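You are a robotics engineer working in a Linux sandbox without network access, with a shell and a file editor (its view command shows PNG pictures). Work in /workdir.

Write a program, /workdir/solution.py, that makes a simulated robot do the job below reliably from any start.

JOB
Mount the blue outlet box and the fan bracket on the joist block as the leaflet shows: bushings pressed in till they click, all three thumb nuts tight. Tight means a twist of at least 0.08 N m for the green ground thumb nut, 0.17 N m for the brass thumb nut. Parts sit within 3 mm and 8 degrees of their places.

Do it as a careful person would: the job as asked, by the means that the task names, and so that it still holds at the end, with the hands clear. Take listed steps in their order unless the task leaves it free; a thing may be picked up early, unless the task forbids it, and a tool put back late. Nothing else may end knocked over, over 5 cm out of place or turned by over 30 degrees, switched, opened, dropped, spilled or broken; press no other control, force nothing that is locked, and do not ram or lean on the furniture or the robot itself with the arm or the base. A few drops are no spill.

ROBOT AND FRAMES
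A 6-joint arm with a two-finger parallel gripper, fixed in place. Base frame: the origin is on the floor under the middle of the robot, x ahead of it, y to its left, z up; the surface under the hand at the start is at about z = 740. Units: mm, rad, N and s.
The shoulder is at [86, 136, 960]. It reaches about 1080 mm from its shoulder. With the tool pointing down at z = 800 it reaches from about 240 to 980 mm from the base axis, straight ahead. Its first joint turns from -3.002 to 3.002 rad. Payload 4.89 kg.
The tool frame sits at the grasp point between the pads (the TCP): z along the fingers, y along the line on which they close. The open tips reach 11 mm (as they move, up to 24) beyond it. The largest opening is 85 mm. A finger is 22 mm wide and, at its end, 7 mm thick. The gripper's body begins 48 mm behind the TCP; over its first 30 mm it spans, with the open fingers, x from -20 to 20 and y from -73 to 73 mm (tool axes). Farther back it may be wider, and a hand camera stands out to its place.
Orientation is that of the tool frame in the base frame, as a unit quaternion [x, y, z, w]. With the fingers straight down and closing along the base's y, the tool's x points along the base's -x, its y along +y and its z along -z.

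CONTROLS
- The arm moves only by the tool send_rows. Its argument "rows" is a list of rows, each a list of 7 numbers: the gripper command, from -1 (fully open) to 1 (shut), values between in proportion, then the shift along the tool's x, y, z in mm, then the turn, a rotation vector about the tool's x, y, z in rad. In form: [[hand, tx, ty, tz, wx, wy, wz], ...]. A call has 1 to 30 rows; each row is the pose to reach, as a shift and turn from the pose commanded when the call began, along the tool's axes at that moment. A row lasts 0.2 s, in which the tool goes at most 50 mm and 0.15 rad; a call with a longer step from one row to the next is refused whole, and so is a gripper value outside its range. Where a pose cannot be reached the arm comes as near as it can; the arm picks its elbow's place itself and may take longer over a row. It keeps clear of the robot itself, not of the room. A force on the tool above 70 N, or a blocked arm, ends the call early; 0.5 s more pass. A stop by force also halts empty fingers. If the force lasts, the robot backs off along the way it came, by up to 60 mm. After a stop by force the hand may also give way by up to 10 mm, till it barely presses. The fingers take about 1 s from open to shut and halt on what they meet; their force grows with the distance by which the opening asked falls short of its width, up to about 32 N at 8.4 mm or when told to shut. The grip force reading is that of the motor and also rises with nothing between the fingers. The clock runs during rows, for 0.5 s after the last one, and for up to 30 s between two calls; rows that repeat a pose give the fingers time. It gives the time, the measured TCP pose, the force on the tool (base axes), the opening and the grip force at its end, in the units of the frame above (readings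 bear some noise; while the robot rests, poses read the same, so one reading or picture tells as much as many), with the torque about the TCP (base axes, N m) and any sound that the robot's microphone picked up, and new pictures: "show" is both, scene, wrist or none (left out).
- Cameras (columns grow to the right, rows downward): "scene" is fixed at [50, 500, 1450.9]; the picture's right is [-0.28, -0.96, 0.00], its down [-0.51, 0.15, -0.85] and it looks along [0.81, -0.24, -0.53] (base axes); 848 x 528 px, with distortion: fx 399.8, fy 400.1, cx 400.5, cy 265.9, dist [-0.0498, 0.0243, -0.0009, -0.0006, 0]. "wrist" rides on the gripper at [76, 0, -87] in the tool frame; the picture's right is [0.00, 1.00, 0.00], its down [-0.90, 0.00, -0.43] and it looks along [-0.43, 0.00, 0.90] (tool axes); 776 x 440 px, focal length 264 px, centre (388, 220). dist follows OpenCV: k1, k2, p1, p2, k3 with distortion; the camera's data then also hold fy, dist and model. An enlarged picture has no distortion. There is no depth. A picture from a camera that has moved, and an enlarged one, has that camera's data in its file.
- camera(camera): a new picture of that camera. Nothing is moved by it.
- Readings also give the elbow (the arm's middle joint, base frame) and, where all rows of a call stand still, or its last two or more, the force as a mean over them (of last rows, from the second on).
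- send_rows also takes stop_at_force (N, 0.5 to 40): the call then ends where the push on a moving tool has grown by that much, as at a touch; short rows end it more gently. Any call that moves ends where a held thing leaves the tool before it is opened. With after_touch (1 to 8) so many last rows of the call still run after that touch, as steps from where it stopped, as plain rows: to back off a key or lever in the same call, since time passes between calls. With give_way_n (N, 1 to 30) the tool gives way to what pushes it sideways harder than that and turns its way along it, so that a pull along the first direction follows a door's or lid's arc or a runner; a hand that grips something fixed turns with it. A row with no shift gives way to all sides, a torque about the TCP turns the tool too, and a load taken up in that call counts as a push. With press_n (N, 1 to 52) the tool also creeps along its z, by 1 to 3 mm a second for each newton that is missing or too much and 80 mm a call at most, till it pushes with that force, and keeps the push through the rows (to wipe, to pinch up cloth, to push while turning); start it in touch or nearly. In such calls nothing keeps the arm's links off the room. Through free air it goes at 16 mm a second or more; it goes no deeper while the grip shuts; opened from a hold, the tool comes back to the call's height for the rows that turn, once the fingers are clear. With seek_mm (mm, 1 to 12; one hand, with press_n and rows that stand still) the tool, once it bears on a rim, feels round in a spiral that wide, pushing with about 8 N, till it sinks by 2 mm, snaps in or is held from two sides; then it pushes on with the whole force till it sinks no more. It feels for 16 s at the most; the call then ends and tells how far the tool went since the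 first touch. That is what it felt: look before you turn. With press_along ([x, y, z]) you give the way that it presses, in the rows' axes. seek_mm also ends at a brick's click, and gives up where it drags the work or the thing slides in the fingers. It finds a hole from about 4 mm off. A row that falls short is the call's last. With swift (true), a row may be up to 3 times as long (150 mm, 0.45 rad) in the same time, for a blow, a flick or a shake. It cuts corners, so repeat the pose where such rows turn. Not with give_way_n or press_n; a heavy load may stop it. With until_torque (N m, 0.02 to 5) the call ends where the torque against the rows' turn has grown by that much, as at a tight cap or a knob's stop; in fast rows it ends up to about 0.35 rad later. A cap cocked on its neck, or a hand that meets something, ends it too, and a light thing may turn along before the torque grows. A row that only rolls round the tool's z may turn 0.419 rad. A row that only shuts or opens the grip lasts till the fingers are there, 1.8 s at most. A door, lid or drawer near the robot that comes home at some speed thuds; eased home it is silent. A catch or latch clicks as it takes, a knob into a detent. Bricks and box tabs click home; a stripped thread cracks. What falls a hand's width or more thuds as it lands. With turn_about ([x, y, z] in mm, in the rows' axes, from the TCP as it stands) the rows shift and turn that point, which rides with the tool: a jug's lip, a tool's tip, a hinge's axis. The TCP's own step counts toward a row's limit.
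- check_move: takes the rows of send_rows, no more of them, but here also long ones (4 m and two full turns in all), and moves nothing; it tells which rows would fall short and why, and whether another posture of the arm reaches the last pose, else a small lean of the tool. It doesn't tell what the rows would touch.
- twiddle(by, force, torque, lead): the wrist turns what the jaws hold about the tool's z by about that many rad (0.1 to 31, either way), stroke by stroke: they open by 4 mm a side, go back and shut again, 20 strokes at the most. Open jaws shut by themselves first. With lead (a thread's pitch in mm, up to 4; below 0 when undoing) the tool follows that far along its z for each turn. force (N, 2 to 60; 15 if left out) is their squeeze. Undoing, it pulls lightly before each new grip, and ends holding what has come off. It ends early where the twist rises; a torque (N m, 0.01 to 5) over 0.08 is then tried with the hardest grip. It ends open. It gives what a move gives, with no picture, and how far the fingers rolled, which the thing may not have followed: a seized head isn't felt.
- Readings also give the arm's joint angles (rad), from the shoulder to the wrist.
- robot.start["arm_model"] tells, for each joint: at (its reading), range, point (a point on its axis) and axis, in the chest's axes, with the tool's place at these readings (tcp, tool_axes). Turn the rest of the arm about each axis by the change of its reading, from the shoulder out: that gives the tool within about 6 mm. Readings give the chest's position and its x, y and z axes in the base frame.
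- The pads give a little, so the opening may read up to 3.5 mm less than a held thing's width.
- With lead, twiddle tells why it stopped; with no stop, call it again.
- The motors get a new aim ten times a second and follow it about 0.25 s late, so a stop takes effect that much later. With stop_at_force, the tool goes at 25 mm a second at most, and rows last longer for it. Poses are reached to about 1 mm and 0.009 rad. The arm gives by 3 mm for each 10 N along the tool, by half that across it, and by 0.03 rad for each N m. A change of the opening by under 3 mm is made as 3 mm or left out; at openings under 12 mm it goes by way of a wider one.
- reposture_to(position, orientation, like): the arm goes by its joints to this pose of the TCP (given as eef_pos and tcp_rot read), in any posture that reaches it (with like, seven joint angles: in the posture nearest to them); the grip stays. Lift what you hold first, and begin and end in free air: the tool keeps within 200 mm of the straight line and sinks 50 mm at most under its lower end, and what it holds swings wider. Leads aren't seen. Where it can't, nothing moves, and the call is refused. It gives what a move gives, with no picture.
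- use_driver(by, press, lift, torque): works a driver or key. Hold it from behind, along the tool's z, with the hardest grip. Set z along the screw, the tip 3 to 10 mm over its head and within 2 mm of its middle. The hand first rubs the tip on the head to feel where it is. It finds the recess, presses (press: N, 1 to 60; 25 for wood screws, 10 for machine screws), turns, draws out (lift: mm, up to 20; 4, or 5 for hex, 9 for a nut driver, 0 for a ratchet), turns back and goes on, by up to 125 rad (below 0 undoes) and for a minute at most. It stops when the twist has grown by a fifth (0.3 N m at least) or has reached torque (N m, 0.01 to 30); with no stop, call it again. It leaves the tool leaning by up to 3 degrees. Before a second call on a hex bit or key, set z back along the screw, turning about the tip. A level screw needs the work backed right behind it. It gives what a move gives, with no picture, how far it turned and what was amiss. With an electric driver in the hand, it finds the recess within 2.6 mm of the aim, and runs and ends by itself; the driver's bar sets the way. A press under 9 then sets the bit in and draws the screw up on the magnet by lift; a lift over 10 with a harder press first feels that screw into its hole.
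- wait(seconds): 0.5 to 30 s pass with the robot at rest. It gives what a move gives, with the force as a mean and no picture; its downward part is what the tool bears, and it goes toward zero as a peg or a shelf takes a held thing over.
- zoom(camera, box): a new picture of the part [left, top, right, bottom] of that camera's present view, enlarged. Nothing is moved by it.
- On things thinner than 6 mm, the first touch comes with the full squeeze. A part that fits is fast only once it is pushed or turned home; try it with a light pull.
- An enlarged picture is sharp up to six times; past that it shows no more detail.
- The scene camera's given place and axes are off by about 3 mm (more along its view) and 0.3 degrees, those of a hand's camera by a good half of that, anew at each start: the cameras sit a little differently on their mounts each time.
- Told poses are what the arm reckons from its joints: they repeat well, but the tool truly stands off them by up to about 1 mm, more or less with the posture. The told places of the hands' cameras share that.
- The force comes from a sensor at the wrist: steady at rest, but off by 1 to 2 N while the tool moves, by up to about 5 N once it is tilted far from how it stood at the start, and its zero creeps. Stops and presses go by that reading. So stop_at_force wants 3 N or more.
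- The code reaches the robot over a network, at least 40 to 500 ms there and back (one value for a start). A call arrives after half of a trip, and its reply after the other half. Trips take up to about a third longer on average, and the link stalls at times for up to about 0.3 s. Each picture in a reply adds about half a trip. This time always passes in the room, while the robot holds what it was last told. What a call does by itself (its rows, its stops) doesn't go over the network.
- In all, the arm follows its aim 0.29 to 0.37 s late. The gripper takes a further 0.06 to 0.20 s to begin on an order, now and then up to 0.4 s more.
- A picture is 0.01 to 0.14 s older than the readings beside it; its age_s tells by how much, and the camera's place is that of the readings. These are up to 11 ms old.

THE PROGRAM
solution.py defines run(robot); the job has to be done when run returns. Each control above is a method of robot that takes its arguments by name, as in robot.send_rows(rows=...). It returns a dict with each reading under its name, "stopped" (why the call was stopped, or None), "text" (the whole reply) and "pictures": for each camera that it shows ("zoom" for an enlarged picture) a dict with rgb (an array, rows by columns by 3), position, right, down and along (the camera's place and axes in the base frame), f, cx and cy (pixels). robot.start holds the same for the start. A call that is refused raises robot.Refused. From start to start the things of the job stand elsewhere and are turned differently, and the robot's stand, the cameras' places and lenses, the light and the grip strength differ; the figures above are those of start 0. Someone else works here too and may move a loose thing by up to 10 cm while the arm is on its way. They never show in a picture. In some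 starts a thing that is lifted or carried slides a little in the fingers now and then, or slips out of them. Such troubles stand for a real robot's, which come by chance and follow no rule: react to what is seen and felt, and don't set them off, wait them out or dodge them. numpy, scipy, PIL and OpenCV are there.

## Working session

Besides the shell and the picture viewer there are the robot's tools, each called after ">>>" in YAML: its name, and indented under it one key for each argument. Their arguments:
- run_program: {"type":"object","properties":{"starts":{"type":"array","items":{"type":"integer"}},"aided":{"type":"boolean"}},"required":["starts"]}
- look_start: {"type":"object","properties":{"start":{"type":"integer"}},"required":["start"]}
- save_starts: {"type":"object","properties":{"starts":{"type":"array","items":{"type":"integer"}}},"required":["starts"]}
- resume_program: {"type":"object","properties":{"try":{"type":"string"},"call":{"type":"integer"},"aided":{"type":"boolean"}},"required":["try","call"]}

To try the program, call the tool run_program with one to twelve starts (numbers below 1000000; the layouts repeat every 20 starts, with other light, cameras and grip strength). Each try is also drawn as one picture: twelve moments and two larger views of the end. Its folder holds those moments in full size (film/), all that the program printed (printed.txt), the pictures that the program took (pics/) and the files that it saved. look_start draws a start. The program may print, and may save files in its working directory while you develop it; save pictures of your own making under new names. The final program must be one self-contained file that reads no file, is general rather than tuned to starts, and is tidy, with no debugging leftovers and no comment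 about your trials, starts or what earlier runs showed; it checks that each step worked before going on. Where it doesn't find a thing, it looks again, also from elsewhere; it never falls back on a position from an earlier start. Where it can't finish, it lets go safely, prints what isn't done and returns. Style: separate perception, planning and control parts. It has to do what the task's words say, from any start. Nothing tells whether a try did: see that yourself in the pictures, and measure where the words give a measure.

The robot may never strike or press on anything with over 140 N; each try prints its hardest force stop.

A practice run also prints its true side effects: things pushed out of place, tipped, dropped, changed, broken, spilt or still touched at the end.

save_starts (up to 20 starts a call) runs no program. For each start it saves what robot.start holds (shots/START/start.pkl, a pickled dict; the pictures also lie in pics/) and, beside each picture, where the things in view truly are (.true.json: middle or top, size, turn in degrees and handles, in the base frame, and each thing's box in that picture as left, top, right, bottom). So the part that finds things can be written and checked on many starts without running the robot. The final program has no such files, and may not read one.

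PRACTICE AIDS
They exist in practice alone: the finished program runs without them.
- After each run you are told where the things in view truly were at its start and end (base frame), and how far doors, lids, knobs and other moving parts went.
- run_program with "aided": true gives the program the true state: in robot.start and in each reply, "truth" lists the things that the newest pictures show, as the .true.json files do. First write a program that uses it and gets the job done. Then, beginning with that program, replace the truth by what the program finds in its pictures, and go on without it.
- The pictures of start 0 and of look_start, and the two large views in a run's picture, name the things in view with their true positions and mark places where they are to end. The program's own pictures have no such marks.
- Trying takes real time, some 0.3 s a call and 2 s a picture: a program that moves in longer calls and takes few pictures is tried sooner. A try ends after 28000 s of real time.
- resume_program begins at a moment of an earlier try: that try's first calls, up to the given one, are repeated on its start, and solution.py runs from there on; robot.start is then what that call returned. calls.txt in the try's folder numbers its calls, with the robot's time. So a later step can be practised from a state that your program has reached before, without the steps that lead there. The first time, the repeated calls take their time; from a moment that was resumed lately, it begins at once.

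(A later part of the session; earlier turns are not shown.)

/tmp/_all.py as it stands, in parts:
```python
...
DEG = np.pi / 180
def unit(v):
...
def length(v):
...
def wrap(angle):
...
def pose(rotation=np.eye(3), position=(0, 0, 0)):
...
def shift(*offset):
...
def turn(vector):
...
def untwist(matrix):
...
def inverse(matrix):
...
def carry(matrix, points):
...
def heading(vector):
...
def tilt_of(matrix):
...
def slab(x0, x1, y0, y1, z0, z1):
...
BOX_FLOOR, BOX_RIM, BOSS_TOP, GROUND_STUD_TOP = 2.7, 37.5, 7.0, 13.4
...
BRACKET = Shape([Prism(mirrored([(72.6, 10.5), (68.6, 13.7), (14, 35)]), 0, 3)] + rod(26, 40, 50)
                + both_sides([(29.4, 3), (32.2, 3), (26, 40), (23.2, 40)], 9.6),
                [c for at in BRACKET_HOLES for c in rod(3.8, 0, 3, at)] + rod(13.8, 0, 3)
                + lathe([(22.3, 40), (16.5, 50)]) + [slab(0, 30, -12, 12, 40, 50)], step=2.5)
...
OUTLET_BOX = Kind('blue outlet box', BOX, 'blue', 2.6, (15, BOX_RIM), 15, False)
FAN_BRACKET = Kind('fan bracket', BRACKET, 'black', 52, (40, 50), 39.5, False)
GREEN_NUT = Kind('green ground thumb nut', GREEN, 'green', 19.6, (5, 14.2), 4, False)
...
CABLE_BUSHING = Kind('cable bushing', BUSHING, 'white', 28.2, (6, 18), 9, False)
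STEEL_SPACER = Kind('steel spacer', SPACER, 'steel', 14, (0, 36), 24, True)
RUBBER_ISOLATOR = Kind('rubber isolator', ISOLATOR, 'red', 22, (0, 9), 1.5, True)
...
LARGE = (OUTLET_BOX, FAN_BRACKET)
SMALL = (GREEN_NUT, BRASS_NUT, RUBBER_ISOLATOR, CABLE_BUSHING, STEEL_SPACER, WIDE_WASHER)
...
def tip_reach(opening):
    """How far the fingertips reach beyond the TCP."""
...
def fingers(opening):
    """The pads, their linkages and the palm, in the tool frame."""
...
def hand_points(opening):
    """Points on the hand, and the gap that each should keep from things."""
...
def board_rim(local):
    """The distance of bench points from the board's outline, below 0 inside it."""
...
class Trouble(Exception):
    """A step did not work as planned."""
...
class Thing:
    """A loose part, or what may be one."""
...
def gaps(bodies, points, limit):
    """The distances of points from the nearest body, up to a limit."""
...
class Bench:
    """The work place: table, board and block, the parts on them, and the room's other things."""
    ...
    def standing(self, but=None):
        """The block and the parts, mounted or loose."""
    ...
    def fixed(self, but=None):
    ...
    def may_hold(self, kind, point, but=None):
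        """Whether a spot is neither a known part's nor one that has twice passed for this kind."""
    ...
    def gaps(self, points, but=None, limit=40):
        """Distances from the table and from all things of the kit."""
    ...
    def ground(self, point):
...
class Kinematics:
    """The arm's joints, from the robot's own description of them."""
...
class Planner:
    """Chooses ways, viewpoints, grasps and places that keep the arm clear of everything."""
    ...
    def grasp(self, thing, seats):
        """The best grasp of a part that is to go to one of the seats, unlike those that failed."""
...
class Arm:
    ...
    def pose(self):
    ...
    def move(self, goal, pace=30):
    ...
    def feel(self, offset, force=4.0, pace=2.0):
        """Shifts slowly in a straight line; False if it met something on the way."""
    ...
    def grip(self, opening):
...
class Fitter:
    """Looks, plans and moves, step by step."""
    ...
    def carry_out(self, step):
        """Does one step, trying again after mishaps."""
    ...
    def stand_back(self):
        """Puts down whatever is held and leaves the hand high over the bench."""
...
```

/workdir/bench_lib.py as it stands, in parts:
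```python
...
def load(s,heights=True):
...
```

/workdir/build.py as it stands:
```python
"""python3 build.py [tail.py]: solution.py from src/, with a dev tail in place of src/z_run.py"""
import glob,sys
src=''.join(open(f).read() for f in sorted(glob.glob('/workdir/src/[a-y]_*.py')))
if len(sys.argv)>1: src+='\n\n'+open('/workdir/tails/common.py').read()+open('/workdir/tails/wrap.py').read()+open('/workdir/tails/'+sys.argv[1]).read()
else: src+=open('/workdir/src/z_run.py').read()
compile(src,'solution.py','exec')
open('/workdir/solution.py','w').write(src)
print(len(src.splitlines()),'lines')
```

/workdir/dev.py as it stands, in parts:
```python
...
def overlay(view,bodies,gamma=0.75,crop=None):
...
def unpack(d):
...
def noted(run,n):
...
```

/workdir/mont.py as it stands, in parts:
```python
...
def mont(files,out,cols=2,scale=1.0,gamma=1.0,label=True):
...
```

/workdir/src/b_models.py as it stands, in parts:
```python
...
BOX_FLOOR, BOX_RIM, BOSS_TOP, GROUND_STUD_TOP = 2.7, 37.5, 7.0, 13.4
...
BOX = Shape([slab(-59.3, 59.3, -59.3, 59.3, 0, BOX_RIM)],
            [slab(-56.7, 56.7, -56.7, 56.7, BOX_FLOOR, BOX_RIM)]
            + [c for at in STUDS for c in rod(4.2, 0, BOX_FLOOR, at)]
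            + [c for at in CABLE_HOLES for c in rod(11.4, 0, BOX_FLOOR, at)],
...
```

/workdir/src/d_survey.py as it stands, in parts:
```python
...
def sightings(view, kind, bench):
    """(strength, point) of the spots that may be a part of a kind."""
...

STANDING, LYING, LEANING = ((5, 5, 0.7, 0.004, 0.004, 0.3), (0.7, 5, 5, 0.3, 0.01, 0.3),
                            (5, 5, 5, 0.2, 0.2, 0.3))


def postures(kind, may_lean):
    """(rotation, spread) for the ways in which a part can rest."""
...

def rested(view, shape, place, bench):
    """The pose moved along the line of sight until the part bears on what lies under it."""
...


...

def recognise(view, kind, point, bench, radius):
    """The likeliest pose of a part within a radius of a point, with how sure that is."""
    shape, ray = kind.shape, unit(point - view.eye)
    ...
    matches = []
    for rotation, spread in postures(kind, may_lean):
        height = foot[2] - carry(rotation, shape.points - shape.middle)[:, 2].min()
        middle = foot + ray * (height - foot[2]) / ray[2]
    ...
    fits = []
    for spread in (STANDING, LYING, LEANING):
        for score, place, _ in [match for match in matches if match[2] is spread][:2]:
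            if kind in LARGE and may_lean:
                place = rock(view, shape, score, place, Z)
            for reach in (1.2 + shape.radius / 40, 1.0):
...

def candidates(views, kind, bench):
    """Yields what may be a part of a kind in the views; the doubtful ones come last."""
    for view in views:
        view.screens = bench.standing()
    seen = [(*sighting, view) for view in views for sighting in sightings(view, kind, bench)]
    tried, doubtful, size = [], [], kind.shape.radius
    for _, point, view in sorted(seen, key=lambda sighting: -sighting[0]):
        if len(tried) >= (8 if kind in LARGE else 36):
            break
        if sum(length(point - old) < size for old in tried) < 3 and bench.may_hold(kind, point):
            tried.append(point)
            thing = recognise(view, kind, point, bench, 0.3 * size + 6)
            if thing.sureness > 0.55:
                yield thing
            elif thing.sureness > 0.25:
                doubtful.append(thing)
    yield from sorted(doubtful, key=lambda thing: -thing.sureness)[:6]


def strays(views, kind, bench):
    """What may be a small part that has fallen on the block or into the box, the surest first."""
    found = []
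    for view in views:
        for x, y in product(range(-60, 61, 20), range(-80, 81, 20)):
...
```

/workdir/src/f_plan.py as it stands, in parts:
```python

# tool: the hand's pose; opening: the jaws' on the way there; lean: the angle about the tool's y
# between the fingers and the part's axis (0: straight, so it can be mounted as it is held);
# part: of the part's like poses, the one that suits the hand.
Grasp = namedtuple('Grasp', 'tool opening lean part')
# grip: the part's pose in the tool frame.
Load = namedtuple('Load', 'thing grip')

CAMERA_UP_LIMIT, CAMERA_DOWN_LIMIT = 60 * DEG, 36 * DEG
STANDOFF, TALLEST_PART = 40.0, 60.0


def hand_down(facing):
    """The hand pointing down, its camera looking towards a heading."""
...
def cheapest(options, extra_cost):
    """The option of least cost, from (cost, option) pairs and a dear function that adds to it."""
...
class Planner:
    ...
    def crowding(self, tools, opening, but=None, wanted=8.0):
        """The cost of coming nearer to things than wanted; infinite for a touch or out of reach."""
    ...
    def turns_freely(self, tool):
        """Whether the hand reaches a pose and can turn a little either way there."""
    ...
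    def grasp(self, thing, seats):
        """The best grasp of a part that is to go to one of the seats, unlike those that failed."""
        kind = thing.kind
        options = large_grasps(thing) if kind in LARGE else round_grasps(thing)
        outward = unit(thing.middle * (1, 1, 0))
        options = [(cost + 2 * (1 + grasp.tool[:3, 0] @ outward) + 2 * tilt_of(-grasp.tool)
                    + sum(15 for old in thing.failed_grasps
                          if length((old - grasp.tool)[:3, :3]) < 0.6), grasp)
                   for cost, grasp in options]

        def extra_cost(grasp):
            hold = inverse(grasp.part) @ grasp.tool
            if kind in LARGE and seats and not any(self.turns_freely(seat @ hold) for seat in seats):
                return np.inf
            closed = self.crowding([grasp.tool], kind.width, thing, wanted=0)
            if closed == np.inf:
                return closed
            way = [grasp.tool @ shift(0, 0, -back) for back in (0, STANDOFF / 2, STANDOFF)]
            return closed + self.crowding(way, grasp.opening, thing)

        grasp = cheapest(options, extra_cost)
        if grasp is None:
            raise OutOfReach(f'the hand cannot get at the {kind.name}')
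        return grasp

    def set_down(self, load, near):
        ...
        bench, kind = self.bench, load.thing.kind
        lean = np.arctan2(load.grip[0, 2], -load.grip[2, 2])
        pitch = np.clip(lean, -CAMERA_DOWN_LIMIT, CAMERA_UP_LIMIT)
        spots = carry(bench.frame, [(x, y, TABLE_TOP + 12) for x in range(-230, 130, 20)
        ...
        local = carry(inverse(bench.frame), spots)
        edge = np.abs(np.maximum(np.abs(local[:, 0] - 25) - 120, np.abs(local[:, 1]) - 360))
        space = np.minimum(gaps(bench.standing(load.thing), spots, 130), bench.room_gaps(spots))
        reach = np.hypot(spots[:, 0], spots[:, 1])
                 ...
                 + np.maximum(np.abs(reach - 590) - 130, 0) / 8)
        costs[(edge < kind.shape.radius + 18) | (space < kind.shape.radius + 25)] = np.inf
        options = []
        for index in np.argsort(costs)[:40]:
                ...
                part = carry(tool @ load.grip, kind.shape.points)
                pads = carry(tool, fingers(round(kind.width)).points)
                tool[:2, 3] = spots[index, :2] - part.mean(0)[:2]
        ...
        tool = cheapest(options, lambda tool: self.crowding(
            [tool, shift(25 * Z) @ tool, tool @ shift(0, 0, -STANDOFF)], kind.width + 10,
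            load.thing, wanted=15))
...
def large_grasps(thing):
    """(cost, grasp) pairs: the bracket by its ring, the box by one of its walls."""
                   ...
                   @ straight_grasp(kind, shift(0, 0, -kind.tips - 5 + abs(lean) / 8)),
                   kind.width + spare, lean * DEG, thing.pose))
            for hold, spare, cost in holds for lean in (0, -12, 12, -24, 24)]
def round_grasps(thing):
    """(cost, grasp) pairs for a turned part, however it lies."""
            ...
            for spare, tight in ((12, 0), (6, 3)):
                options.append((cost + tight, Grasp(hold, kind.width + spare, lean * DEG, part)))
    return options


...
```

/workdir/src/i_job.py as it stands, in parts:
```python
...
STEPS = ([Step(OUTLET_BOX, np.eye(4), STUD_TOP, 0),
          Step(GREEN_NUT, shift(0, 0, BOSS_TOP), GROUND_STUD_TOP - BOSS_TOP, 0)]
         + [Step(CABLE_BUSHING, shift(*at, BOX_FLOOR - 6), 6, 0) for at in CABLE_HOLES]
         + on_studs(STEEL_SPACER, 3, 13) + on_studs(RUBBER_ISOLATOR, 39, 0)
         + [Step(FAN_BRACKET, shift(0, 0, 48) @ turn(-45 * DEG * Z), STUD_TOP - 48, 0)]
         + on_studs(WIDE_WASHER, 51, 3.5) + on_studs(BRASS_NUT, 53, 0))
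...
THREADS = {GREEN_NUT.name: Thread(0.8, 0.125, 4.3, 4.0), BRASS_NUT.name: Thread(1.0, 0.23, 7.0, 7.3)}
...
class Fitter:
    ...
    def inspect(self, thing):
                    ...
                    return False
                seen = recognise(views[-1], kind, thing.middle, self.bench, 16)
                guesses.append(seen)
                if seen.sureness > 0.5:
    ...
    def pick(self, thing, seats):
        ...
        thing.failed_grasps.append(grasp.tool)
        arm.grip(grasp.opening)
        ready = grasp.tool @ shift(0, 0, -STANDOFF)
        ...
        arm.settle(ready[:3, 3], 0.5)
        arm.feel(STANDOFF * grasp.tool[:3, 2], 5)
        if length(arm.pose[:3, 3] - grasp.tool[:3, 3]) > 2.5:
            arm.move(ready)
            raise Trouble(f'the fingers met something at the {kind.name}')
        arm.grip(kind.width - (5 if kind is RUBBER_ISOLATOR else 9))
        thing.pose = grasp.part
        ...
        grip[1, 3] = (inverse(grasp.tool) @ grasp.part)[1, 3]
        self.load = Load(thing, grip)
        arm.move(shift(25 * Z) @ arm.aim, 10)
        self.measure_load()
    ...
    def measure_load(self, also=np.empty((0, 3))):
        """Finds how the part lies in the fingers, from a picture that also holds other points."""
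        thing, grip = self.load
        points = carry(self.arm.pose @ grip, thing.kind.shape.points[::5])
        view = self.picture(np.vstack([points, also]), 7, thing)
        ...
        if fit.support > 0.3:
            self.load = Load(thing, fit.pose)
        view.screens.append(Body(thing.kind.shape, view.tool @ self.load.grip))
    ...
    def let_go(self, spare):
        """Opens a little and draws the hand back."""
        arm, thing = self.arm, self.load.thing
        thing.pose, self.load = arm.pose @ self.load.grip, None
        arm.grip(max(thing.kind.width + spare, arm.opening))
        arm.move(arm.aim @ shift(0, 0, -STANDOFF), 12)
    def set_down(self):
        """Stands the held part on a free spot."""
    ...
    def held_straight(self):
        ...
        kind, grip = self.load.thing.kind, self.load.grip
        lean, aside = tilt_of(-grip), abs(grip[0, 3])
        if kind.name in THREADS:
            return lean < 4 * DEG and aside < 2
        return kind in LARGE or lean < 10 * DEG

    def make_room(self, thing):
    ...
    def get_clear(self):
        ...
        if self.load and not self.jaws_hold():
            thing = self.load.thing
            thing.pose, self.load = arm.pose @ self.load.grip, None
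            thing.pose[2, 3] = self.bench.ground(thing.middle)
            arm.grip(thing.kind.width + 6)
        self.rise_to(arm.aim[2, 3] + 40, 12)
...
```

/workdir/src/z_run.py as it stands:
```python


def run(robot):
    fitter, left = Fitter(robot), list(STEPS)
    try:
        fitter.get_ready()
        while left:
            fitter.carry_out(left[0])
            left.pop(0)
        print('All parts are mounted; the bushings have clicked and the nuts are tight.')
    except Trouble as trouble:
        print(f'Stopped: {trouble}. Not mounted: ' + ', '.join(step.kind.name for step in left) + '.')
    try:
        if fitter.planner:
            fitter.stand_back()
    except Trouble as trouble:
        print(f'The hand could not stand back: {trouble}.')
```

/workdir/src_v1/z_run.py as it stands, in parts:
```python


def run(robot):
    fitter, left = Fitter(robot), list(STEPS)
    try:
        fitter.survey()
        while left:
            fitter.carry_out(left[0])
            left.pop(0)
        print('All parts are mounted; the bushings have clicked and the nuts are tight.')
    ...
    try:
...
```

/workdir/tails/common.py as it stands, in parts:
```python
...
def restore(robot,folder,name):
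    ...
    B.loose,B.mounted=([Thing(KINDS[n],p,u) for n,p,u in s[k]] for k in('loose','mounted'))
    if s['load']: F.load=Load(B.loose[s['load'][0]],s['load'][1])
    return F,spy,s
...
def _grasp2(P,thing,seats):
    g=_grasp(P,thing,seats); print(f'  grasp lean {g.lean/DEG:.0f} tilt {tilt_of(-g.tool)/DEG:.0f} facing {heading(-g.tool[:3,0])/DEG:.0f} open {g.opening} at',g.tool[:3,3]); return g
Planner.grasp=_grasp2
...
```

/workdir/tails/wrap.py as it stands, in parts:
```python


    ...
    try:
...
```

View /tmp/m.png

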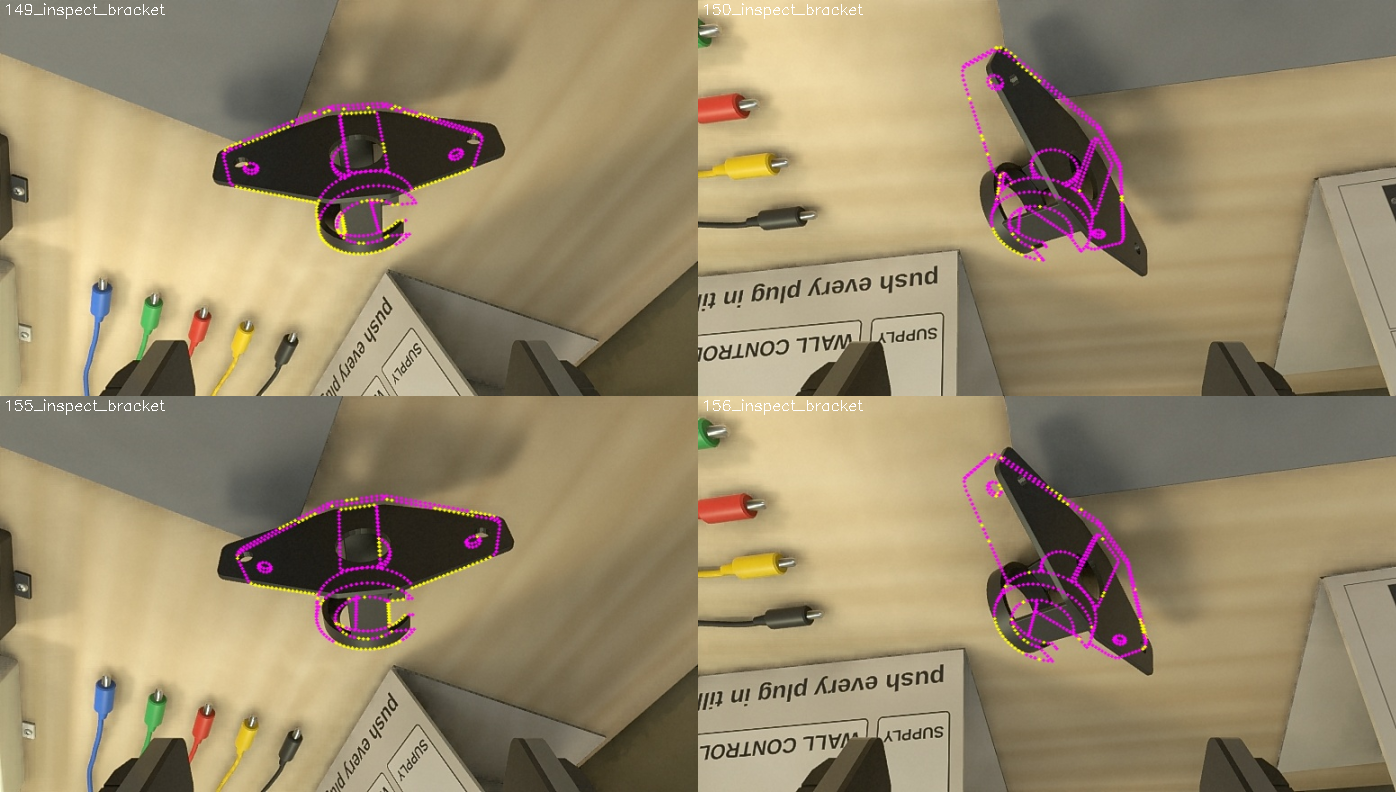

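```bash
cd /workdir && grep -A14 "DROP at share 0.89" runs/027_start120/printed.txt | cut -c1-200; grep -h "thud\|left the tool" runs/02[567]*/printed.txt | cut -c1-170 | head -20; grep -A12 "===== 0" runs/027_start120/printed.txt | cut -c1-200
```

```text
  DROP at share 0.89 [ 559.6 -193.   924.9] call 145
Trying again: the move was cut short: (test drop).
  check [40, 41] NONE sup 0.08 in block [0. 0. 0.]
  inspect [42, 43] blue outlet box [ 613.7 -175.3  813.3] [ 613.69 -175.3   794.59] T0.0 Y17.9 sure 0.86 hover -0.0 guesses [1, 0]
  block [44, 45] [-0.02  0.54  0.  ] T0.0 Y0.0 sup 0.69 box []
  inspect [46, 47] blue outlet box [ 613.8 -175.4  813.5] [ 613.78 -175.36  794.71] T0.0 Y17.9 sure 0.86 hover 0.1 guesses [1, 0]
  grasp lean 0 tilt 0 facing 18 open 20.6 at [ 595.98 -120.16  834.45]
  held 48 [  0.47 -57.78  39.97] was [  0.02 -58.    40.27] rot [ 0.74  0.07 -0.09] sup 0.86 free [  0.47 -57.79  40.  ] [ 0.72  0.05 -0.06] open 2.9
  held 49 [  0.49 -57.61  39.65] was [  0.47 -57.78  39.97] rot [ 0.24  0.11 -0.08] sup 0.84 free [  0.48 -57.61  39.64] [ 0.24  0.15 -0.08] open 2.9
  drift 50 [-0.02 -0.41 -0.  ] sup 0.96
  height 67.76 lateral [-0.21 -0.24]
   [178] send_rows {'stop_at_force': 6} 17 p [596.6, -181.2, 835.2] F [0.3, 0.2, 1.1] T [0.04, 0.1, 0.0] o 2.9 38.4 stopped in row 17: the force on the tool changed by as much as was asked; the comman
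  height 1.66 lateral [-1.28  0.46]
  check [51, 52] [-1.15  0.84  0.55] T0.4 Y-0.2 sup 0.89 in block [-1.17  0.43  0.55]
## saved step0 at call 184, pics 86, t=616.1
   [250] send_rows {} 9 p [518.7, -219.5, 848.8] F [-0.5, -0.1, -0.2] T [0.02, -0.07, 0.01] o 13.3 0.1 stops so far: 1, the hardest at 70 N | stopped in row 5: the held t
Trying again: the move was cut short: stopped in row 5: the held thing left the tool; the commanded pose is now the measured one.
   [351] send_rows {} 3 p [528.6, -71.9, 935.0] F [0.4, 0.7, 0.7] T [-0.12, 0.06, -0.04] o 27.5 0.0 mean force: [0.38, 0.68, 0.69] | heard: thud
   [497] send_rows {} 21 p [749.6, -506.4, 946.0] F [-0.6, 0.7, 0.7] T [-0.1, -0.12, -0.07] o 43.5 0.1 stopped in row 6: the held thing left the tool; the commanded pose 
Trying again: the move was cut short: stopped in row 6: the held thing left the tool; the commanded pose is now the measured one.
   [157] send_rows {} 3 p [481.1, -21.7, 902.8] F [0.1, 0.4, -0.6] T [-0.06, 0.0, -0.03] o 33.3 0.1 mean force: [0.4, 0.15, -0.69] | heard: thud
   [305] send_rows {} 3 p [571.9, 11.0, 895.4] F [-0.2, 0.4, -0.2] T [-0.05, -0.01, 0.0] o 42.0 0.1 mean force: [-0.34, 0.35, -0.07] | heard: thud
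   [372] send_rows {} 3 p [463.6, -51.1, 922.6] F [0.0, 0.1, -0.3] T [0.0, -0.01, -0.01] o 27.6 0.1 mean force: [-0.1, 0.13, -0.19] | heard: thud
   [488] send_rows {} 3 p [533.7, -375.3, 900.3] F [-0.2, -0.1, -0.3] T [0.01, -0.02, -0.01] o 34.5 0.1 mean force: [-0.15, -0.1, -0.25] | heard: thud
   [671] send_rows {} 3 p [536.9, -383.4, 958.7] F [-0.1, -0.1, 0.0] T [0.01, -0.02, -0.01] o 37.6 0.0 mean force: [-0.03, -0.08, 0.07] | heard: thud
   [324] send_rows {} 3 p [505.8, -328.5, 917.1] F [-0.1, -0.4, 0.2] T [0.05, -0.03, -0.02] o 33.6 0.1 mean force: [-0.25, -0.37, 0.2] | heard: thud
   [496] send_rows {} 3 p [588.2, -489.8, 919.8] F [-0.5, -0.7, 1.4] T [0.1, -0.11, -0.01] o 37.2 0.0 mean force: [-0.55, -0.64, 1.29] | heard: thud
   [580] send_rows {} 3 p [521.1, -523.7, 952.1] F [-0.8, -0.5, 0.2] T [0.07, -0.13, -0.01] o 36.9 0.1 mean force: [-0.76, -0.44, 0.23] | heard: thud
===== 0 blue outlet box real 439s
  block [27, 28] [0.01 0.13 0.  ] T0.0 Y-0.0 sup 0.91 box []
  inspect [29, 30] blue outlet box [506.2 128.8 766.8] [506.11 126.95 748.15] T5.8 Y151.6 sure 0.84 hover 0.3 guesses [6, 6]
  grasp lean 0 tilt 6 facing -28 open 20.6 at [478.61  80.27 792.95]
Trying again: the blue outlet box has moved.
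  block [31, 32] [ 0.09 -0.19  0.  ] T0.0 Y-0.0 sup 0.90 box []
  inspect [33, 34] blue outlet box [522.2 133.5 776. ] [519.58 133.15 757.44] T8.1 Y99.8 sure 0.02 hover 0.4 guesses [8, 4]
  scan 2 ([np.float64(-90.29759485594604)], [np.float64(368.6637782007007)], np.float64(0.0)) {}
  cand blue outlet box [509. 198. 767.] T0 0.66
  inspect [35, 36] blue outlet box [510.4 198.1 762.9] [510.32 197.11 744.17] T3.1 Y149.6 sure 0.85 hover 0.1 guesses [3, 3]
  inspect [37, 38] blue outlet box [510.6 198.1 763.1] [510.5  197.05 744.4 ] T3.2 Y149.6 sure 0.86 hover 0.3 guesses [3, 3]
  grasp lean 0 tilt 3 facing 60 open 20.6 at [560.71 169.91 785.45]
  held 39 [ 0.24 57.41 38.97] was [-0.2  58.   39.68] rot [-0.04  1.01 -0.01] sup 0.86 free [ 0.24 57.41 38.96] [-0.04  1.01 -0.01] open 2.9
```

```bash
cd /workdir && python3 - <<'EOF'
p='src/d_survey.py'; s=open(p).read()
s=s.replace('''def rested(view, shape, place, bench):''','''def fallen_postures(kind):
    """The rotations of a large part that has fallen and leans steeply or lies on its side."""
    if kind is OUTLET_BOX:
        ways = product((25, 50), (0, 45))
    else:
        ways = [*product((25, 50), (0, 45, 90, 135)), (100, 70), (100, 90), (100, 110), (180, 0)]
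    return [turn(angle * DEG * Z) @ turn(tilt * DEG * Y) @ turn(roll * DEG * Z)
            for tilt, roll in ways for angle in range(0, 360, 15)]


def rested(view, shape, place, bench):''')
s=s.replace('''STANDING, LYING, LEANING = ((5, 5, 0.7, 0.004, 0.004, 0.3), (0.7, 5, 5, 0.3, 0.01, 0.3),
                            (5, 5, 5, 0.2, 0.2, 0.3))
''','''# How far a fit may leave its guess, by the way in which the part rests.
STANDING, LYING = (5, 5, 0.7, 0.004, 0.004, 0.3), (0.7, 5, 5, 0.3, 0.01, 0.3)
LEANING, FALLEN = (5, 5, 5, 0.2, 0.2, 0.3), (6, 6, 6, 0.3, 0.3, 0.3)
''')
s=s.replace('''def recognise(view, kind, point, bench, radius):
    """The likeliest pose of a part within a radius of a point, with how sure that is."""''','''def recognise(view, kind, point, bench, radius, fallen=()):
    """The likeliest pose of a part within a radius of a point, with how sure that is.

    fallen are rotations to try beside those in which such a part usually rests.
    """''')
s=s.replace('''    for rotation, spread in postures(kind, may_lean):
''','''    for rotation, spread in postures(kind, may_lean) + [(rotation, FALLEN) for rotation in fallen]:
''')
s=s.replace('''    for spread in (STANDING, LYING, LEANING):
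        for score, place, _ in [match for match in matches if match[2] is spread][:2]:
            if kind in LARGE and may_lean:
''','''    for spread, count in ((STANDING, 2), (LYING, 2), (LEANING, 2), (FALLEN, 6)):
        for score, place, _ in [match for match in matches if match[2] is spread][:count]:
            if kind in LARGE and spread is not STANDING:
''')
s=s.replace('''            elif thing.sureness > 0.25:
                doubtful.append(thing)
    yield from''','''            else:
                doubtful.append((thing, view))
    if kind in LARGE:
        doubtful += [(recognise(view, kind, point, bench, 0.3 * size + 6, fallen_postures(kind)), view)
                     for point, view in tried[:4]]
    yield from''') if False else s
open(p,'w').write(s)
EOF
cat > t27.py <<'EOF'
exec(open('/workdir/dev.py').read())
KINDS={k.name:k for k in LARGE+SMALL}
def bench_of(folder,name):
    b=pickle.load(open(f'/workdir/runs/{folder}/base.pkl','rb')); s=pickle.load(open(f'/workdir/runs/{folder}/state_{name}.pkl','rb'))
    B=Bench(s['block']); B.grey,B.room,B.heights=s['grey'],b['room'],b.get('heights')
    B.loose,B.mounted=([Thing(KINDS[n],p,u) for n,p,u in s[k]] for k in('loose','mounted'))
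    return B,Planner(Kinematics(b['start']),B)
if __name__=='__main__':
  B,P=bench_of('027_start120','step7'); B.loose=[t for t in B.loose if t.kind is not FAN_BRACKET]
  ims=[]
  for n in (3,4,5):
    d=pickle.load(open(f'runs/027_start120/scan{n}.pkl','rb')); v=unpack(d['wide'][0]); v.screens=B.standing()
    for st,pt in sorted(sightings(v,FAN_BRACKET,B),key=lambda s:-s[0])[:5]:
        t0=time.time(); t=recognise(v,FAN_BRACKET,pt,B,0.3*BRACKET.radius+6,fallen_postures(FAN_BRACKET))
        print(n,f'{st:.2f}',pt,t.middle,f'T{tilt_of(t.pose)/DEG:.0f} {t.sureness:.2f} {time.time()-t0:.0f}s')
  for n in (149,150,155,156):
    v,_,_=noted('027_start120',n)
    t0=time.time(); t=recognise(v,FAN_BRACKET,np.array([780,-585,775.]),B,16,fallen_postures(FAN_BRACKET))
    print(n,t.middle,t.pose[:3,0],f'T{tilt_of(t.pose)/DEG:.0f} {t.sureness:.2f} {time.time()-t0:.0f}s')
    cv2.imwrite(f'/tmp/o{n}.jpg',overlay(v,[t.body])); ims.append(f'/tmp/o{n}.jpg')
  mont(ims,'/tmp/m.png',2,0.7)
EOF
python3 t27.py
```

```text
3 0.79 [ 571.72 -660.22  764.36] [ 561.05 -666.59  771.52] T107 0.33 11s
3 0.75 [ 562.6  -738.39  764.36] [ 569.62 -774.41  774.75] T90 0.39 10s
3 0.72 [ 770.78 -571.05  764.36] [ 785.52 -588.27  769.82] T101 0.63 12s
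3 0.48 [ 568.39 -919.14  764.36] [ 569.36 -930.43  774.87] T90 0.52 11s
3 0.42 [ 835.71 -336.    764.36] [ 812.28 -348.61  805.66] T62 0.46 10s
4 0.75 [ 770.52 -572.98  764.36] [ 785.96 -587.92  769.76] T101 0.60 11s
4 0.40 [ 592.74 -662.98  764.36] [ 607.87 -679.86  787.37] T93 0.26 10s
4 0.38 [ 839.78 -330.97  764.36] [ 816.19 -347.42  795.68] T64 0.41 10s
4 0.35 [ 934.95 -652.08  764.36] [ 967.25 -651.63  773.43] T94 0.51 10s
4 0.32 [1049.71 -399.86  764.36] [1040.43 -384.06  770.37] T100 0.50 10s
5 0.67 [ 772.74 -570.82  764.36] [ 785.75 -587.81  769.81] T101 0.64 12s
5 0.53 [ 560.17 -745.34  764.36] [ 573.02 -748.64  811.35] T50 0.37 10s
5 0.52 [ 832.9  -339.13  764.36] [ 825.04 -349.25  791.42] T29 0.37 10s
5 0.49 [ 926.67 -223.35  764.36] [ 884.26 -258.83  815.02] T60 0.43 9s
5 0.48 [ 934.95 -354.6   764.36] [ 914.39 -358.03  793.2 ] T39 0.40 10s
149 [ 785.39 -588.77  769.87] [ 0.88  0.47 -0.02] T101 0.77 11s
150 [ 785.76 -588.9   769.75] [ 0.88  0.47 -0.03] T101 0.70 12s
155 [ 785.54 -589.05  769.88] [ 0.88  0.47 -0.02] T101 0.74 12s
156 [ 785.39 -588.98  769.76] [ 0.88  0.47 -0.03] T101 0.69 11s
```

```bash
cd /workdir && python3 - <<'EOF'
p='src/d_survey.py'; s=open(p).read()
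a=s.index('def candidates('); b=s.index('def strays(')
s=s[:a]+'''def candidates(views, kind, bench):
    """Yields what may be a part of a kind in the views; the doubtful ones come last."""
    for view in views:
        view.screens = bench.standing()
    seen = [(*sighting, view) for view in views for sighting in sightings(view, kind, bench)]
    seen.sort(key=lambda sighting: -sighting[0])
    doubtful, size = [], kind.shape.radius
    rounds = [(8, ()), (5, fallen_postures(kind))] if kind in LARGE else [(36, ())]
    for most, fallen in rounds:
        tried = []
        for _, point, view in seen:
            if (len(tried) < most and sum(length(point - old) < size for old in tried) < 3
                    and bench.may_hold(kind, point)):
                tried.append(point)
                thing = recognise(view, kind, point, bench, 0.3 * size + 6, fallen)
                if thing.sureness > 0.55:
                    yield thing
                elif thing.sureness > 0.25:
                    doubtful.append(thing)
    yield from sorted(doubtful, key=lambda thing: -thing.sureness)[:6]


'''+s[b:]
open(p,'w').write(s)
p='src/i_job.py'; s=open(p).read()
s=s.replace('''                seen = recognise(views[-1], kind, thing.middle, self.bench, 16)
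''','''                fallen = [thing.pose[:3, :3]] * (kind in LARGE and tilt_of(thing.pose) > 12 * DEG)
                seen = recognise(views[-1], kind, thing.middle, self.bench, 16, fallen)
''')
open(p,'w').write(s)
EOF
cat > t28.py <<'EOF'
__name__='x'; exec(open('/workdir/t27.py').read())
rng=np.random.default_rng(1)
def drop_pose(kind,B,lying,region):
    for _ in range(500):
        R=turn(rng.uniform(0,6.28)*Z)@turn(lying*DEG*Y)
        x,y=rng.uniform(-region,region,2); c=carry(B.block,(x,y,0)); pts=carry(R,kind.shape.points-kind.shape.middle)
        c[2]=carry(B.block,(x,y,BOX_FLOOR))[2]-pts[:,2].min()+0.1
        P=shift(c)@R@shift(-kind.shape.middle)
        if gaps(B.fixed(),carry(P,kind.shape.points),5).min()>-0.6: return P
for name,kind,lyings in (('step0',GREEN_NUT,(0,90,180)),('step2',CABLE_BUSHING,(0,90,180)),('step4',STEEL_SPACER,(0,90)),('step6',RUBBER_ISOLATOR,(0,90))):
    B,P=bench_of('027_start127',name)
    for ly in lyings:
        ok=0;t0=time.time();N=16
        for i in range(N):
            t=Thing(kind,drop_pose(kind,B,ly,52)); B.loose.append(t)
            try: g=P.grasp(t,[]); ok+=1
            except OutOfReach: pass
            B.loose.remove(t)
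        print(kind.name,ly,f'{ok}/{N} {(time.time()-t0)/N:.1f}s',flush=True)
EOF
python3 t28.py
```

```text
green ground thumb nut 0 0/16 1.9s
green ground thumb nut 90 0/16 0.1s
green ground thumb nut 180 0/16 1.9s
cable bushing 0 0/16 2.0s
cable bushing 90 0/16 0.1s
cable bushing 180 0/16 1.9s
steel spacer 0 0/16 3.5s
steel spacer 90 0/16 0.3s
rubber isolator 0 0/16 3.5s
rubber isolator 90 0/16 0.3s
```

```bash
cd /workdir && python3 - <<'EOF'
p='src/b_models.py'; s=open(p).read()
s=s.replace('''            [slab(-56.7, 56.7, -56.7, 56.7, BOX_FLOOR, BOX_RIM)]
''','''            [slab(-56.7, 56.7, -56.7, 56.7, BOX_FLOOR, BOX_RIM),
             slab(-56, 56, -56, 56, BOX_FLOOR + 1, 3 * BOX_RIM)]
''')
open(p,'w').write(s)
EOF
python3 t28.py
```

```text
green ground thumb nut 0 11/16 0.8s
green ground thumb nut 90 7/16 0.1s
green ground thumb nut 180 12/16 1.2s
cable bushing 0 9/16 1.1s
cable bushing 90 2/16 0.1s
cable bushing 180 9/16 1.5s
steel spacer 0 11/16 1.9s
steel spacer 90 4/16 0.3s
rubber isolator 0 8/16 2.8s
rubber isolator 90 4/16 0.3s
```

```bash
cd /workdir && cp -r src src_v2 && python3 - <<'EOF'
p='src/f_plan.py'; s=open(p).read()
s=s.replace('''# tool: the hand's pose; opening: the jaws' on the way there; lean: the angle about the tool's y
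# between the fingers and the part's axis (0: straight, so it can be mounted as it is held);
# part: of the part's like poses, the one that suits the hand.
Grasp = namedtuple('Grasp', 'tool opening lean part')
# grip: the part's pose in the tool frame.
Load = namedtuple('Load', 'thing grip')
''','''# tool: the hand's pose; width: the part's between the pads; spare: by how much the jaws are wider
# on the way there; part: of the part's like poses, the one that suits the hand;
# probe: how much farther the fingertips go to feel for the ground beside a flat part.
Grasp = namedtuple('Grasp', 'tool width spare part probe', defaults=[0.0])
# grip: the part's pose in the tool frame.
Load = namedtuple('Load', 'thing grip width')
''')
s=s.replace('''STANDOFF, TALLEST_PART = 40.0, 60.0
''','''STANDOFF, TALLEST_PART, LARGE_PART_LEAN = 40.0, 60.0, 30 * DEG
''')
a=s.index("        kind = thing.kind\n        options = large_grasps"); b=s.index("        grasp = cheapest(options, extra_cost)\n        if grasp is None")
s=s[:a]+'''        kind = thing.kind
        options = large_grasps(thing) if kind in LARGE else round_grasps(thing) + plucks(thing)
        outward = unit(thing.middle * (1, 1, 0))
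        options = [(cost + 2 * (1 + grasp.tool[:3, 0] @ outward) + 2 * tilt_of(-grasp.tool)
                    + sum(15 for old in thing.failed_grasps
                          if length((old - grasp.tool)[:3, :3]) < 0.6), grasp)
                   for cost, grasp in options]

        def extra_cost(grasp):
            hold, opening = inverse(grasp.part) @ grasp.tool, grasp.width + grasp.spare
            way = [grasp.tool @ shift(0, 0, -back) for back in (0, STANDOFF / 2, STANDOFF)]
            if kind in LARGE:
                hand = np.vstack([carry(tool, hand_points(round(opening))[0]) for tool in way])
                if gaps([thing.body], hand, 5).min() < 1:
                    return np.inf
                if seats and tilt_of(-hold) < LARGE_PART_LEAN and not any(
                        self.turns_freely(seat @ hold) for seat in seats):
                    return np.inf
            closed = self.crowding([grasp.tool], grasp.width, thing, wanted=0)
            return closed if closed == np.inf else closed + self.crowding(way, opening, thing)

'''+s[b:]
s=s.replace('''        lean = np.arctan2(load.grip[0, 2], -load.grip[2, 2])
''','''        lean = np.arctan2(load.grip[0, 2], -load.grip[2, 2]) * (abs(load.grip[1, 2]) < 0.7)
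''')
s=s.replace('''        edge = np.abs(np.maximum(np.abs(local[:, 0] - 25) - 120, np.abs(local[:, 1]) - 360))
''','''        astride = np.abs(board_rim(local)) < kind.shape.radius + (0 if kind in LARGE else 18)
''')
s=s.replace('''        costs[(edge < kind.shape.radius + 18) | (space < kind.shape.radius + 25)] = np.inf
''','''        costs[astride] += 8 if kind in LARGE else np.inf
        costs[space < kind.shape.radius + (5 if kind in LARGE else 25)] = np.inf
''')
s=s.replace("pads = carry(tool, fingers(round(kind.width)).points)","pads = carry(tool, fingers(round(load.width)).points)")
s=s.replace("tool @ shift(0, 0, -STANDOFF)], kind.width + 10,","tool @ shift(0, 0, -STANDOFF)], load.width + 10,")
s=s.replace('''    kind = thing.kind
    if kind is FAN_BRACKET:
        holds''','''    kind = thing.kind
    if kind is FAN_BRACKET and tilt_of(thing.pose) > 60 * DEG:
        return [(cost, grasp._replace(part=thing.pose)) for cost, grasp in round_grasps(thing)]
    if kind is FAN_BRACKET:
        holds''')
s=s.replace("kind.width + spare, lean * DEG, thing.pose))","kind.width, spare, thing.pose))")
s=s.replace('''                options.append((cost + tight, Grasp(hold, kind.width + spare, lean * DEG, part)))
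    return options
''','''                options.append((cost + tight, Grasp(hold, kind.width, spare, part)))
                if lean == 0 and kind.tips < 0:
                    flush = hold @ shift(0, 0, kind.tips - 1.5)
                    options.append((cost + tight + 6, Grasp(flush, kind.width, spare, part, 3.0)))
    return options


def plucks(thing):
    """(cost, grasp) pairs from straight above, off centre or by the ends, for a cramped part."""
    kind, axis, options = thing.kind, thing.pose[:3, 2], []
    waist = carry(thing.pose, np.mean(kind.band) * Z)
    points = carry(thing.pose, kind.shape.points) - waist
    for angle in range(0, 360, 15 if abs(axis[2]) > 0.9 else 90):
        hand = hand_down(heading(axis) + angle * DEG)
        along, across, depth = (points @ hand[:3, :3]).T
        width, reach = np.ptp(across), max(7, np.ptp(along) / 2 - 3)
        for share, spare in product((0, -0.5, 0.5, -1, 1), (10, 5)):
            tool = shift(waist) @ hand @ shift(share * reach, across.min() + width / 2,
                                               min(4, depth.max() - 1.5) - tip_reach(width))
            options.append((60 + 6 * abs(share) - spare / 2, Grasp(tool, width, spare, thing.pose)))
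    return options if np.ptp(points[:, 2]) > 6 else []
''')
open(p,'w').write(s)
p='src/i_job.py'; s=open(p).read()
s=s.replace("arm.grip(grasp.opening)","arm.grip(grasp.width + grasp.spare)")
s=s.replace('''        arm.feel(STANDOFF * grasp.tool[:3, 2], 5)
        if length(arm.pose[:3, 3] - grasp.tool[:3, 3]) > 2.5:''','''        arm.feel((STANDOFF + grasp.probe) * grasp.tool[:3, 2], 5)
        if length(arm.pose[:3, 3] - grasp.tool[:3, 3]) > 2.5 + grasp.probe:''')
s=s.replace("arm.grip(kind.width - (5 if","arm.grip(grasp.width - (5 if")
s=s.replace("self.load = Load(thing, grip)\n","self.load = Load(thing, grip, grasp.width)\n")
s=s.replace("        thing, grip = self.load\n","        thing, grip, _ = self.load\n")
s=s.replace("self.load = Load(thing, fit.pose)","self.load = self.load._replace(grip=fit.pose)")
s=s.replace('''        arm, thing = self.arm, self.load.thing
        thing.pose, self.load = arm.pose @ self.load.grip, None
        arm.grip(max(thing.kind.width + spare, arm.opening))''','''        arm, (thing, grip, width) = self.arm, self.load
        thing.pose, self.load = arm.pose @ grip, None
        arm.grip(max(width + spare, arm.opening))''')
s=s.replace("        return kind in LARGE or lean < 10 * DEG","        return lean < LARGE_PART_LEAN if kind in LARGE else lean < 10 * DEG and aside < 5")
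s=s.replace('''            thing = self.load.thing
            thing.pose, self.load = arm.pose @ self.load.grip, None
            thing.pose[2, 3] = self.bench.ground(thing.middle)
            arm.grip(thing.kind.width + 6)''','''            (thing, grip, width), self.load = self.load, None
            thing.pose = arm.pose @ grip
            thing.pose[2, 3] = self.bench.ground(thing.middle)
            arm.grip(width + 6)''')
open(p,'w').write(s)
p='tails/wrap.py'; s=open(p).read()
s=s.replace("grasp lean {g.lean/DEG:.0f}","grasp lean {tilt_of(-inverse(g.part)@g.tool)/DEG:.0f}").replace("open {g.opening}","open {g.width:.1f}+{g.spare} probe {g.probe}")
open(p,'w').write(s)
p='tails/common.py'; s=open(p).read()
s=s.replace("F.load=Load(B.loose[s['load'][0]],s['load'][1])","F.load=Load(B.loose[s['load'][0]],s['load'][1],B.loose[s['load'][0]].kind.width)")
open(p,'w').write(s)
EOF
python3 t28.py
```

```text
green ground thumb nut 0 16/16 1.1s
green ground thumb nut 90 15/16 0.2s
green ground thumb nut 180 13/16 1.7s
cable bushing 0 16/16 1.4s
cable bushing 90 11/16 0.2s
cable bushing 180 12/16 1.5s
steel spacer 0 11/16 1.8s
steel spacer 90 12/16 0.4s
rubber isolator 0 9/16 2.9s
rubber isolator 90 8/16 0.4s
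```

```bash
cd /workdir && python3 - <<'EOF'
p='src/i_job.py'; s=open(p).read()
s=s.replace('''        lean, aside = tilt_of(-grip), abs(grip[0, 3])
        if kind.name in THREADS:
            return lean < 4 * DEG and aside < 2
        return lean < LARGE_PART_LEAN if kind in LARGE else lean < 10 * DEG and aside < 5
''','''        lean = tilt_of(-grip)
        if kind in LARGE:
            return lean < LARGE_PART_LEAN
        if kind.name in THREADS:
            return lean < 4 * DEG and abs(grip[0, 3]) < 2
        return lean < 10 * DEG and grip[2, 3] > kind.tips + tip_reach(kind.width) - 5
''')
open(p,'w').write(s)
EOF
cat > t29.py <<'EOF'
__name__='x'; exec(open('/workdir/t27.py').read())
B,P=bench_of('027_start120','step7'); B.loose=[t for t in B.loose if t.kind is not FAN_BRACKET]
v,_,_=noted('027_start120',149)
t=recognise(v,FAN_BRACKET,np.array([780,-585,775.]),B,16,fallen_postures(FAN_BRACKET)); B.loose.append(t)
def show(t):
    t0=time.time()
    try: g=P.grasp(t,[B.block@STEPS[8].seat])
    except OutOfReach: print('no grasp'); return
    grip=inverse(g.tool)@g.part; print('lean',tilt_of(-grip)/DEG,'tilt',tilt_of(-g.tool)/DEG,untwist(grip),g.spare,time.time()-t0)
    s=P.set_down(Load(t,grip,g.width),t.middle); print(' set down',s[:3,3],tilt_of(-s)/DEG,'part tilt',tilt_of(s@grip)/DEG)
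show(t)
for xy in ((600,0),(600,-450),(450,-100)):
  for tilt,roll in ((101,90),(101,69),(180,0)):
    for a in (0,90,180,270):
        R=turn(a*DEG*Z)@turn(tilt*DEG*Y)@turn(roll*DEG*Z); p=carry(R,BRACKET.points)
        t.pose=shift(*xy,B.ground(np.array([*xy,0.]))-p[:,2].min()+(20 if xy[1]==-450 else 0))@R; print(xy,tilt,roll,a,end=': '); show(t)
  break
EOF
python3 t29.py; sed -n 495,503p runs/027_start120/calls.txt | cut -c1-150;  sed -n 345,354p runs/027_start121/calls.txt | cut -c1-150
```

```text
lean 114.00000000000004 tilt 12.848624101729058 [-41.11   0.    -2.49  -0.91   0.89  -1.4 ] 12 0.3351280689239502
 set down [ 401.36 -512.93  804.28] 59.99999999999998 part tilt 54.000000000000064
(600, 0) 101 90 0: lean 72.0 tilt 29.000000000000007 [-42.8   -0.    29.72  -1.44   1.44  -1.04] 12 0.14159440994262695
 set down [634.34 202.6  800.56] 59.99999999999998 part tilt 12.000000000000016
(600, 0) 101 90 90: lean 42.00000000000001 tilt 58.99999999999998 [30.11  0.   47.25 -1.79 -1.79  0.69] 12 0.04440164566040039
 set down [601.4  199.86 800.94] 36.00000000000001 part tilt 6.000000000000026
(600, 0) 101 90 180: lean 66.0 tilt 34.999999999999986 [-41.11  -0.    34.12  -1.51   1.51  -0.98] 12 0.028633832931518555
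 set down [576.99 203.73 797.68] 59.99999999999998 part tilt 6.000000000000026
(600, 0) 101 90 270: lean 84.0 tilt 16.99999999999999 [-44.75   0.    21.52  -1.29   1.29  -1.16] 12 0.1267707347869873
 set down [609.92 201.2  805.11] 59.99999999999998 part tilt 24.000000000000004
(600, 0) 101 69 0: lean 72.0 tilt 29.000000000000007 [-42.8    0.    29.72  -1.74   1.2   -1.27] 12 0.08996868133544922
 set down [634.09 202.57 801.12] 59.99999999999998 part tilt 12.000000000000016
(600, 0) 101 69 90: lean 42.00000000000001 tilt 58.99999999999998 [30.11  0.   47.25 -1.41 -2.05  0.54] 12 0.04201197624206543
 set down [601.65 199.9  801.22] 36.00000000000001 part tilt 6.000000000000026
(600, 0) 101 69 180: lean 66.0 tilt 34.999999999999986 [-41.11   0.    34.12  -1.83   1.26  -1.19] 12 0.028524398803710938
 set down [576.74 203.69 797.96] 59.99999999999998 part tilt 6.000000000000026
(600, 0) 101 69 270: lean 84.0 tilt 16.99999999999999 [-44.75   0.    21.52  -1.56   1.08  -1.41] 12 0.0854790210723877
 set down [609.69 201.17 806.2 ] 59.99999999999998 part tilt 24.000000000000004
(600, 0) 180 0 0: no grasp
(600, 0) 180 0 90: no grasp
(600, 0) 180 0 180: no grasp
(600, 0) 180 0 270: no grasp
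495 1588.8 s send_rows
496 1589.2 s zoom
497 1592.6 s send_rows
498 1594.8 s send_rows
499 1597.2 s send_rows
500 1601.4 s send_rows
501 1601.8 s zoom
502 1605.8 s send_rows
503 1606.2 s zoom
345 1052.9 s send_rows
346 1053.0 s zoom
347 1057.5 s send_rows
348 1059.2 s send_rows
349 1060.9 s send_rows
350 1062.6 s send_rows
351 1064.7 s send_rows
352 1067.4 s send_rows
353 1067.5 s zoom
354 1071.4 s send_rows
```

```bash
cd /workdir && cat > tails/res.py <<'EOF'
def run(robot):
    F,spy,s=restore(robot,'027_start120','step7'); spy.n=499; F.arm.aim=F.arm.pose; F.arm.asked=F.arm.opening
    F.carry_out(STEPS[8]); print('bracket done')
    _offer=Fitter.offer; done=set()
    def offer(F,step):
        k=len(F.bench.mounted)
        if k not in done:
            done.add(k); A=F.arm; A.move(shift((30,-40)[k%2],(10,35)[k%2],30)@A.aim); asked=A.asked; A.grip(A.opening+14); A.grip(asked); raise Trouble('test drop')
        return _offer(F,step)
    Fitter.offer=offer
    F.carry_out(STEPS[9]); F.carry_out(STEPS[10]); F.stand_back()
EOF
python3 build.py res.py
```

```text
2302 lines
```

>>> resume_program:
  try: "runs/027_start120"
  call: 499

```text
start 120: the program crashed; ended at 1665 s after 14 calls; force stops 0; side effects: none; picture: runs/028_start120/film.png
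truly, at the start (base frame, mm): blue outlet box middle [507.0, 129.0, 767.0], turned 61.0 degrees; steel spacer middle [789.0, 45.0, 758.0], turned 123.0 degrees; rubber isolator middle [667.0, -656.0, 744.0], turned -35.0 degrees; wide washer middle [628.0, -470.0, 759.0], turned -90.0 degrees; steel spacer middle [522.0, -51.0, 767.0], turned -66.0 degrees; rubber isolator middle [411.0, -477.0, 744.0], turned 60.0 degrees; wide washer middle [568.0, -470.0, 759.0], turned -90.0 degrees; ball seat bracket middle [760.0, -517.0, 772.0], turned 15.0 degrees; green ground thumb nut middle [640.0, 178.0, 748.0], turned 108.0 degrees; cable bushing middle [723.0, -190.0, 758.0], turned 106.0 degrees; brass thumb nut middle [628.0, -535.0, 756.0], turned 90.0 degrees; cable bushing middle [776.0, 118.0, 749.0], turned 58.0 degrees; brass thumb nut middle [568.0, -535.0, 756.0], turned 90.0 degrees
truly, at the end (base frame, mm): blue outlet box middle [598.0, -239.0, 814.0], turned -90.0 degrees; steel spacer middle [640.0, -281.0, 816.0], turned 79.0 degrees; rubber isolator middle [639.0, -281.0, 838.0], turned -3.0 degrees; rubber isolator middle [555.0, -196.0, 838.0], turned 78.0 degrees; ball seat bracket middle [786.0, -589.0, 770.0], turned 28.0 degrees; green ground thumb nut middle [598.0, -239.0, 810.0], turned 68.0 degrees; brass thumb nut middle [628.0, -535.0, 756.0], turned 90.0 degrees; brass thumb nut middle [568.0, -535.0, 756.0], turned 90.0 degrees; yellow plug middle [760.0, -758.0, 746.0], turned 1.0 degrees; black plug middle [796.0, -758.0, 746.0], turned 1.0 degrees; red plug middle [726.0, -758.0, 746.0], turned 179.0 degrees; green plug middle [690.0, -758.0, 746.0], turned 179.0 degrees; blue plug middle [654.0, -758.0, 746.0], turned 179.0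 degrees; wiring chart middle [932.0, -865.0, 873.0], turned -90.0 degrees; outlet box leaflet middle [897.0, -213.0, 873.0], turned -87.0 degrees; grey kit board middle [623.0, -240.0, 751.0], turned -90.0 degrees
===== 8 fan bracket real 1157s
  block [1, 2] [-0.15  0.09  0.  ] T0.0 Y0.0 sup 0.88 box [-0.3   0.87  0.47] T0.3 Y0.4
  inspect [3, 4] fan bracket [ 768.6 -513.9  780.4] [ 771.83 -519.4   756.19] T14.7 Y-101.9 sure 0.06 hover -0.9 guesses [10, 13]
  scan 1 ([np.float64(161.4280932158906)], [np.float64(-277.940642149591)], np.float64(0.0)) {}
  cand fan bracket [ 786. -588.  770.] T101 0.60
Traceback (most recent call last):
  File "solution.py", line 2294, in run
    F.carry_out(STEPS[8]); print('bracket done')
    ~~~~~~~~~~~^^^^^^^^^^
  File "solution.py", line 2256, in new
    out=old(F,*a,**k)
  File "solution.py", line 2142, in carry_out
    self.fetch(step)
    ~~~~~~~~~~^^^^^^
  File "solution.py", line 1945, in fetch
    thing = self.locate(kind)
  File "solution.py", line 1858, in locate
    self.look_for(known[-1])
    ~~~~~~~~~~~~~^^^^^^^^^^^
  File "solution.py", line 1845, in look_for
    self.take_stock(*self.scan([x], [y], aside))
    ~~~~~~~~~~~~~~~^^^^^^^^^^^^^^^^^^^^^^^^^^^^^
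  File "solution.py", line 1811, in take_stock
    self.adopt(candidates(wide if kind in LARGE else close, kind, bench))
    ~~~~~~~~~~^^^^^^^^^^^^^^^^^^^^^^^^^^^^^^^^^^^^^^^^^^^^^^^^^^^^^^^^^^^
  File "solution.py", line 1802, in adopt
    if not self.inspect(thing):
           ~~~~~~~~~~~~^^^^^^^
  File "solution.py", line 1826, in inspect
    seen = recognise(views[-1], kind, thing.middle, self.bench, 16, fallen)
  File "solution.py", line 874, in recognise
    height = foot[2] - carry(rotation, shape.points - shape.middle)[:, 2].min()
                       ~~~~~^^^^^^^^^^^^^^^^^^^^^^^^^^^^^^^^^^^^^^^
  File "solution.py", line 70, in carry
    return np.asarray(points) @ matrix[:3, :3].T + matrix[:3, 3]
                                                   ~~~~~~^^^^^^^
IndexError: index 3 is out of bounds for axis 1 with size 3
```

```bash
cd /workdir && sed -i 's/fallen = \[thing.pose\[:3, :3\]\] \*/fallen = [pose(thing.pose[:3, :3])] */' src/i_job.py && grep -n "fallen = " src/i_job.py && python3 build.py res.py
```

```text
185:                fallen = [pose(thing.pose[:3, :3])] * (kind in LARGE and tilt_of(thing.pose) > 12 * DEG)
2302 lines
```

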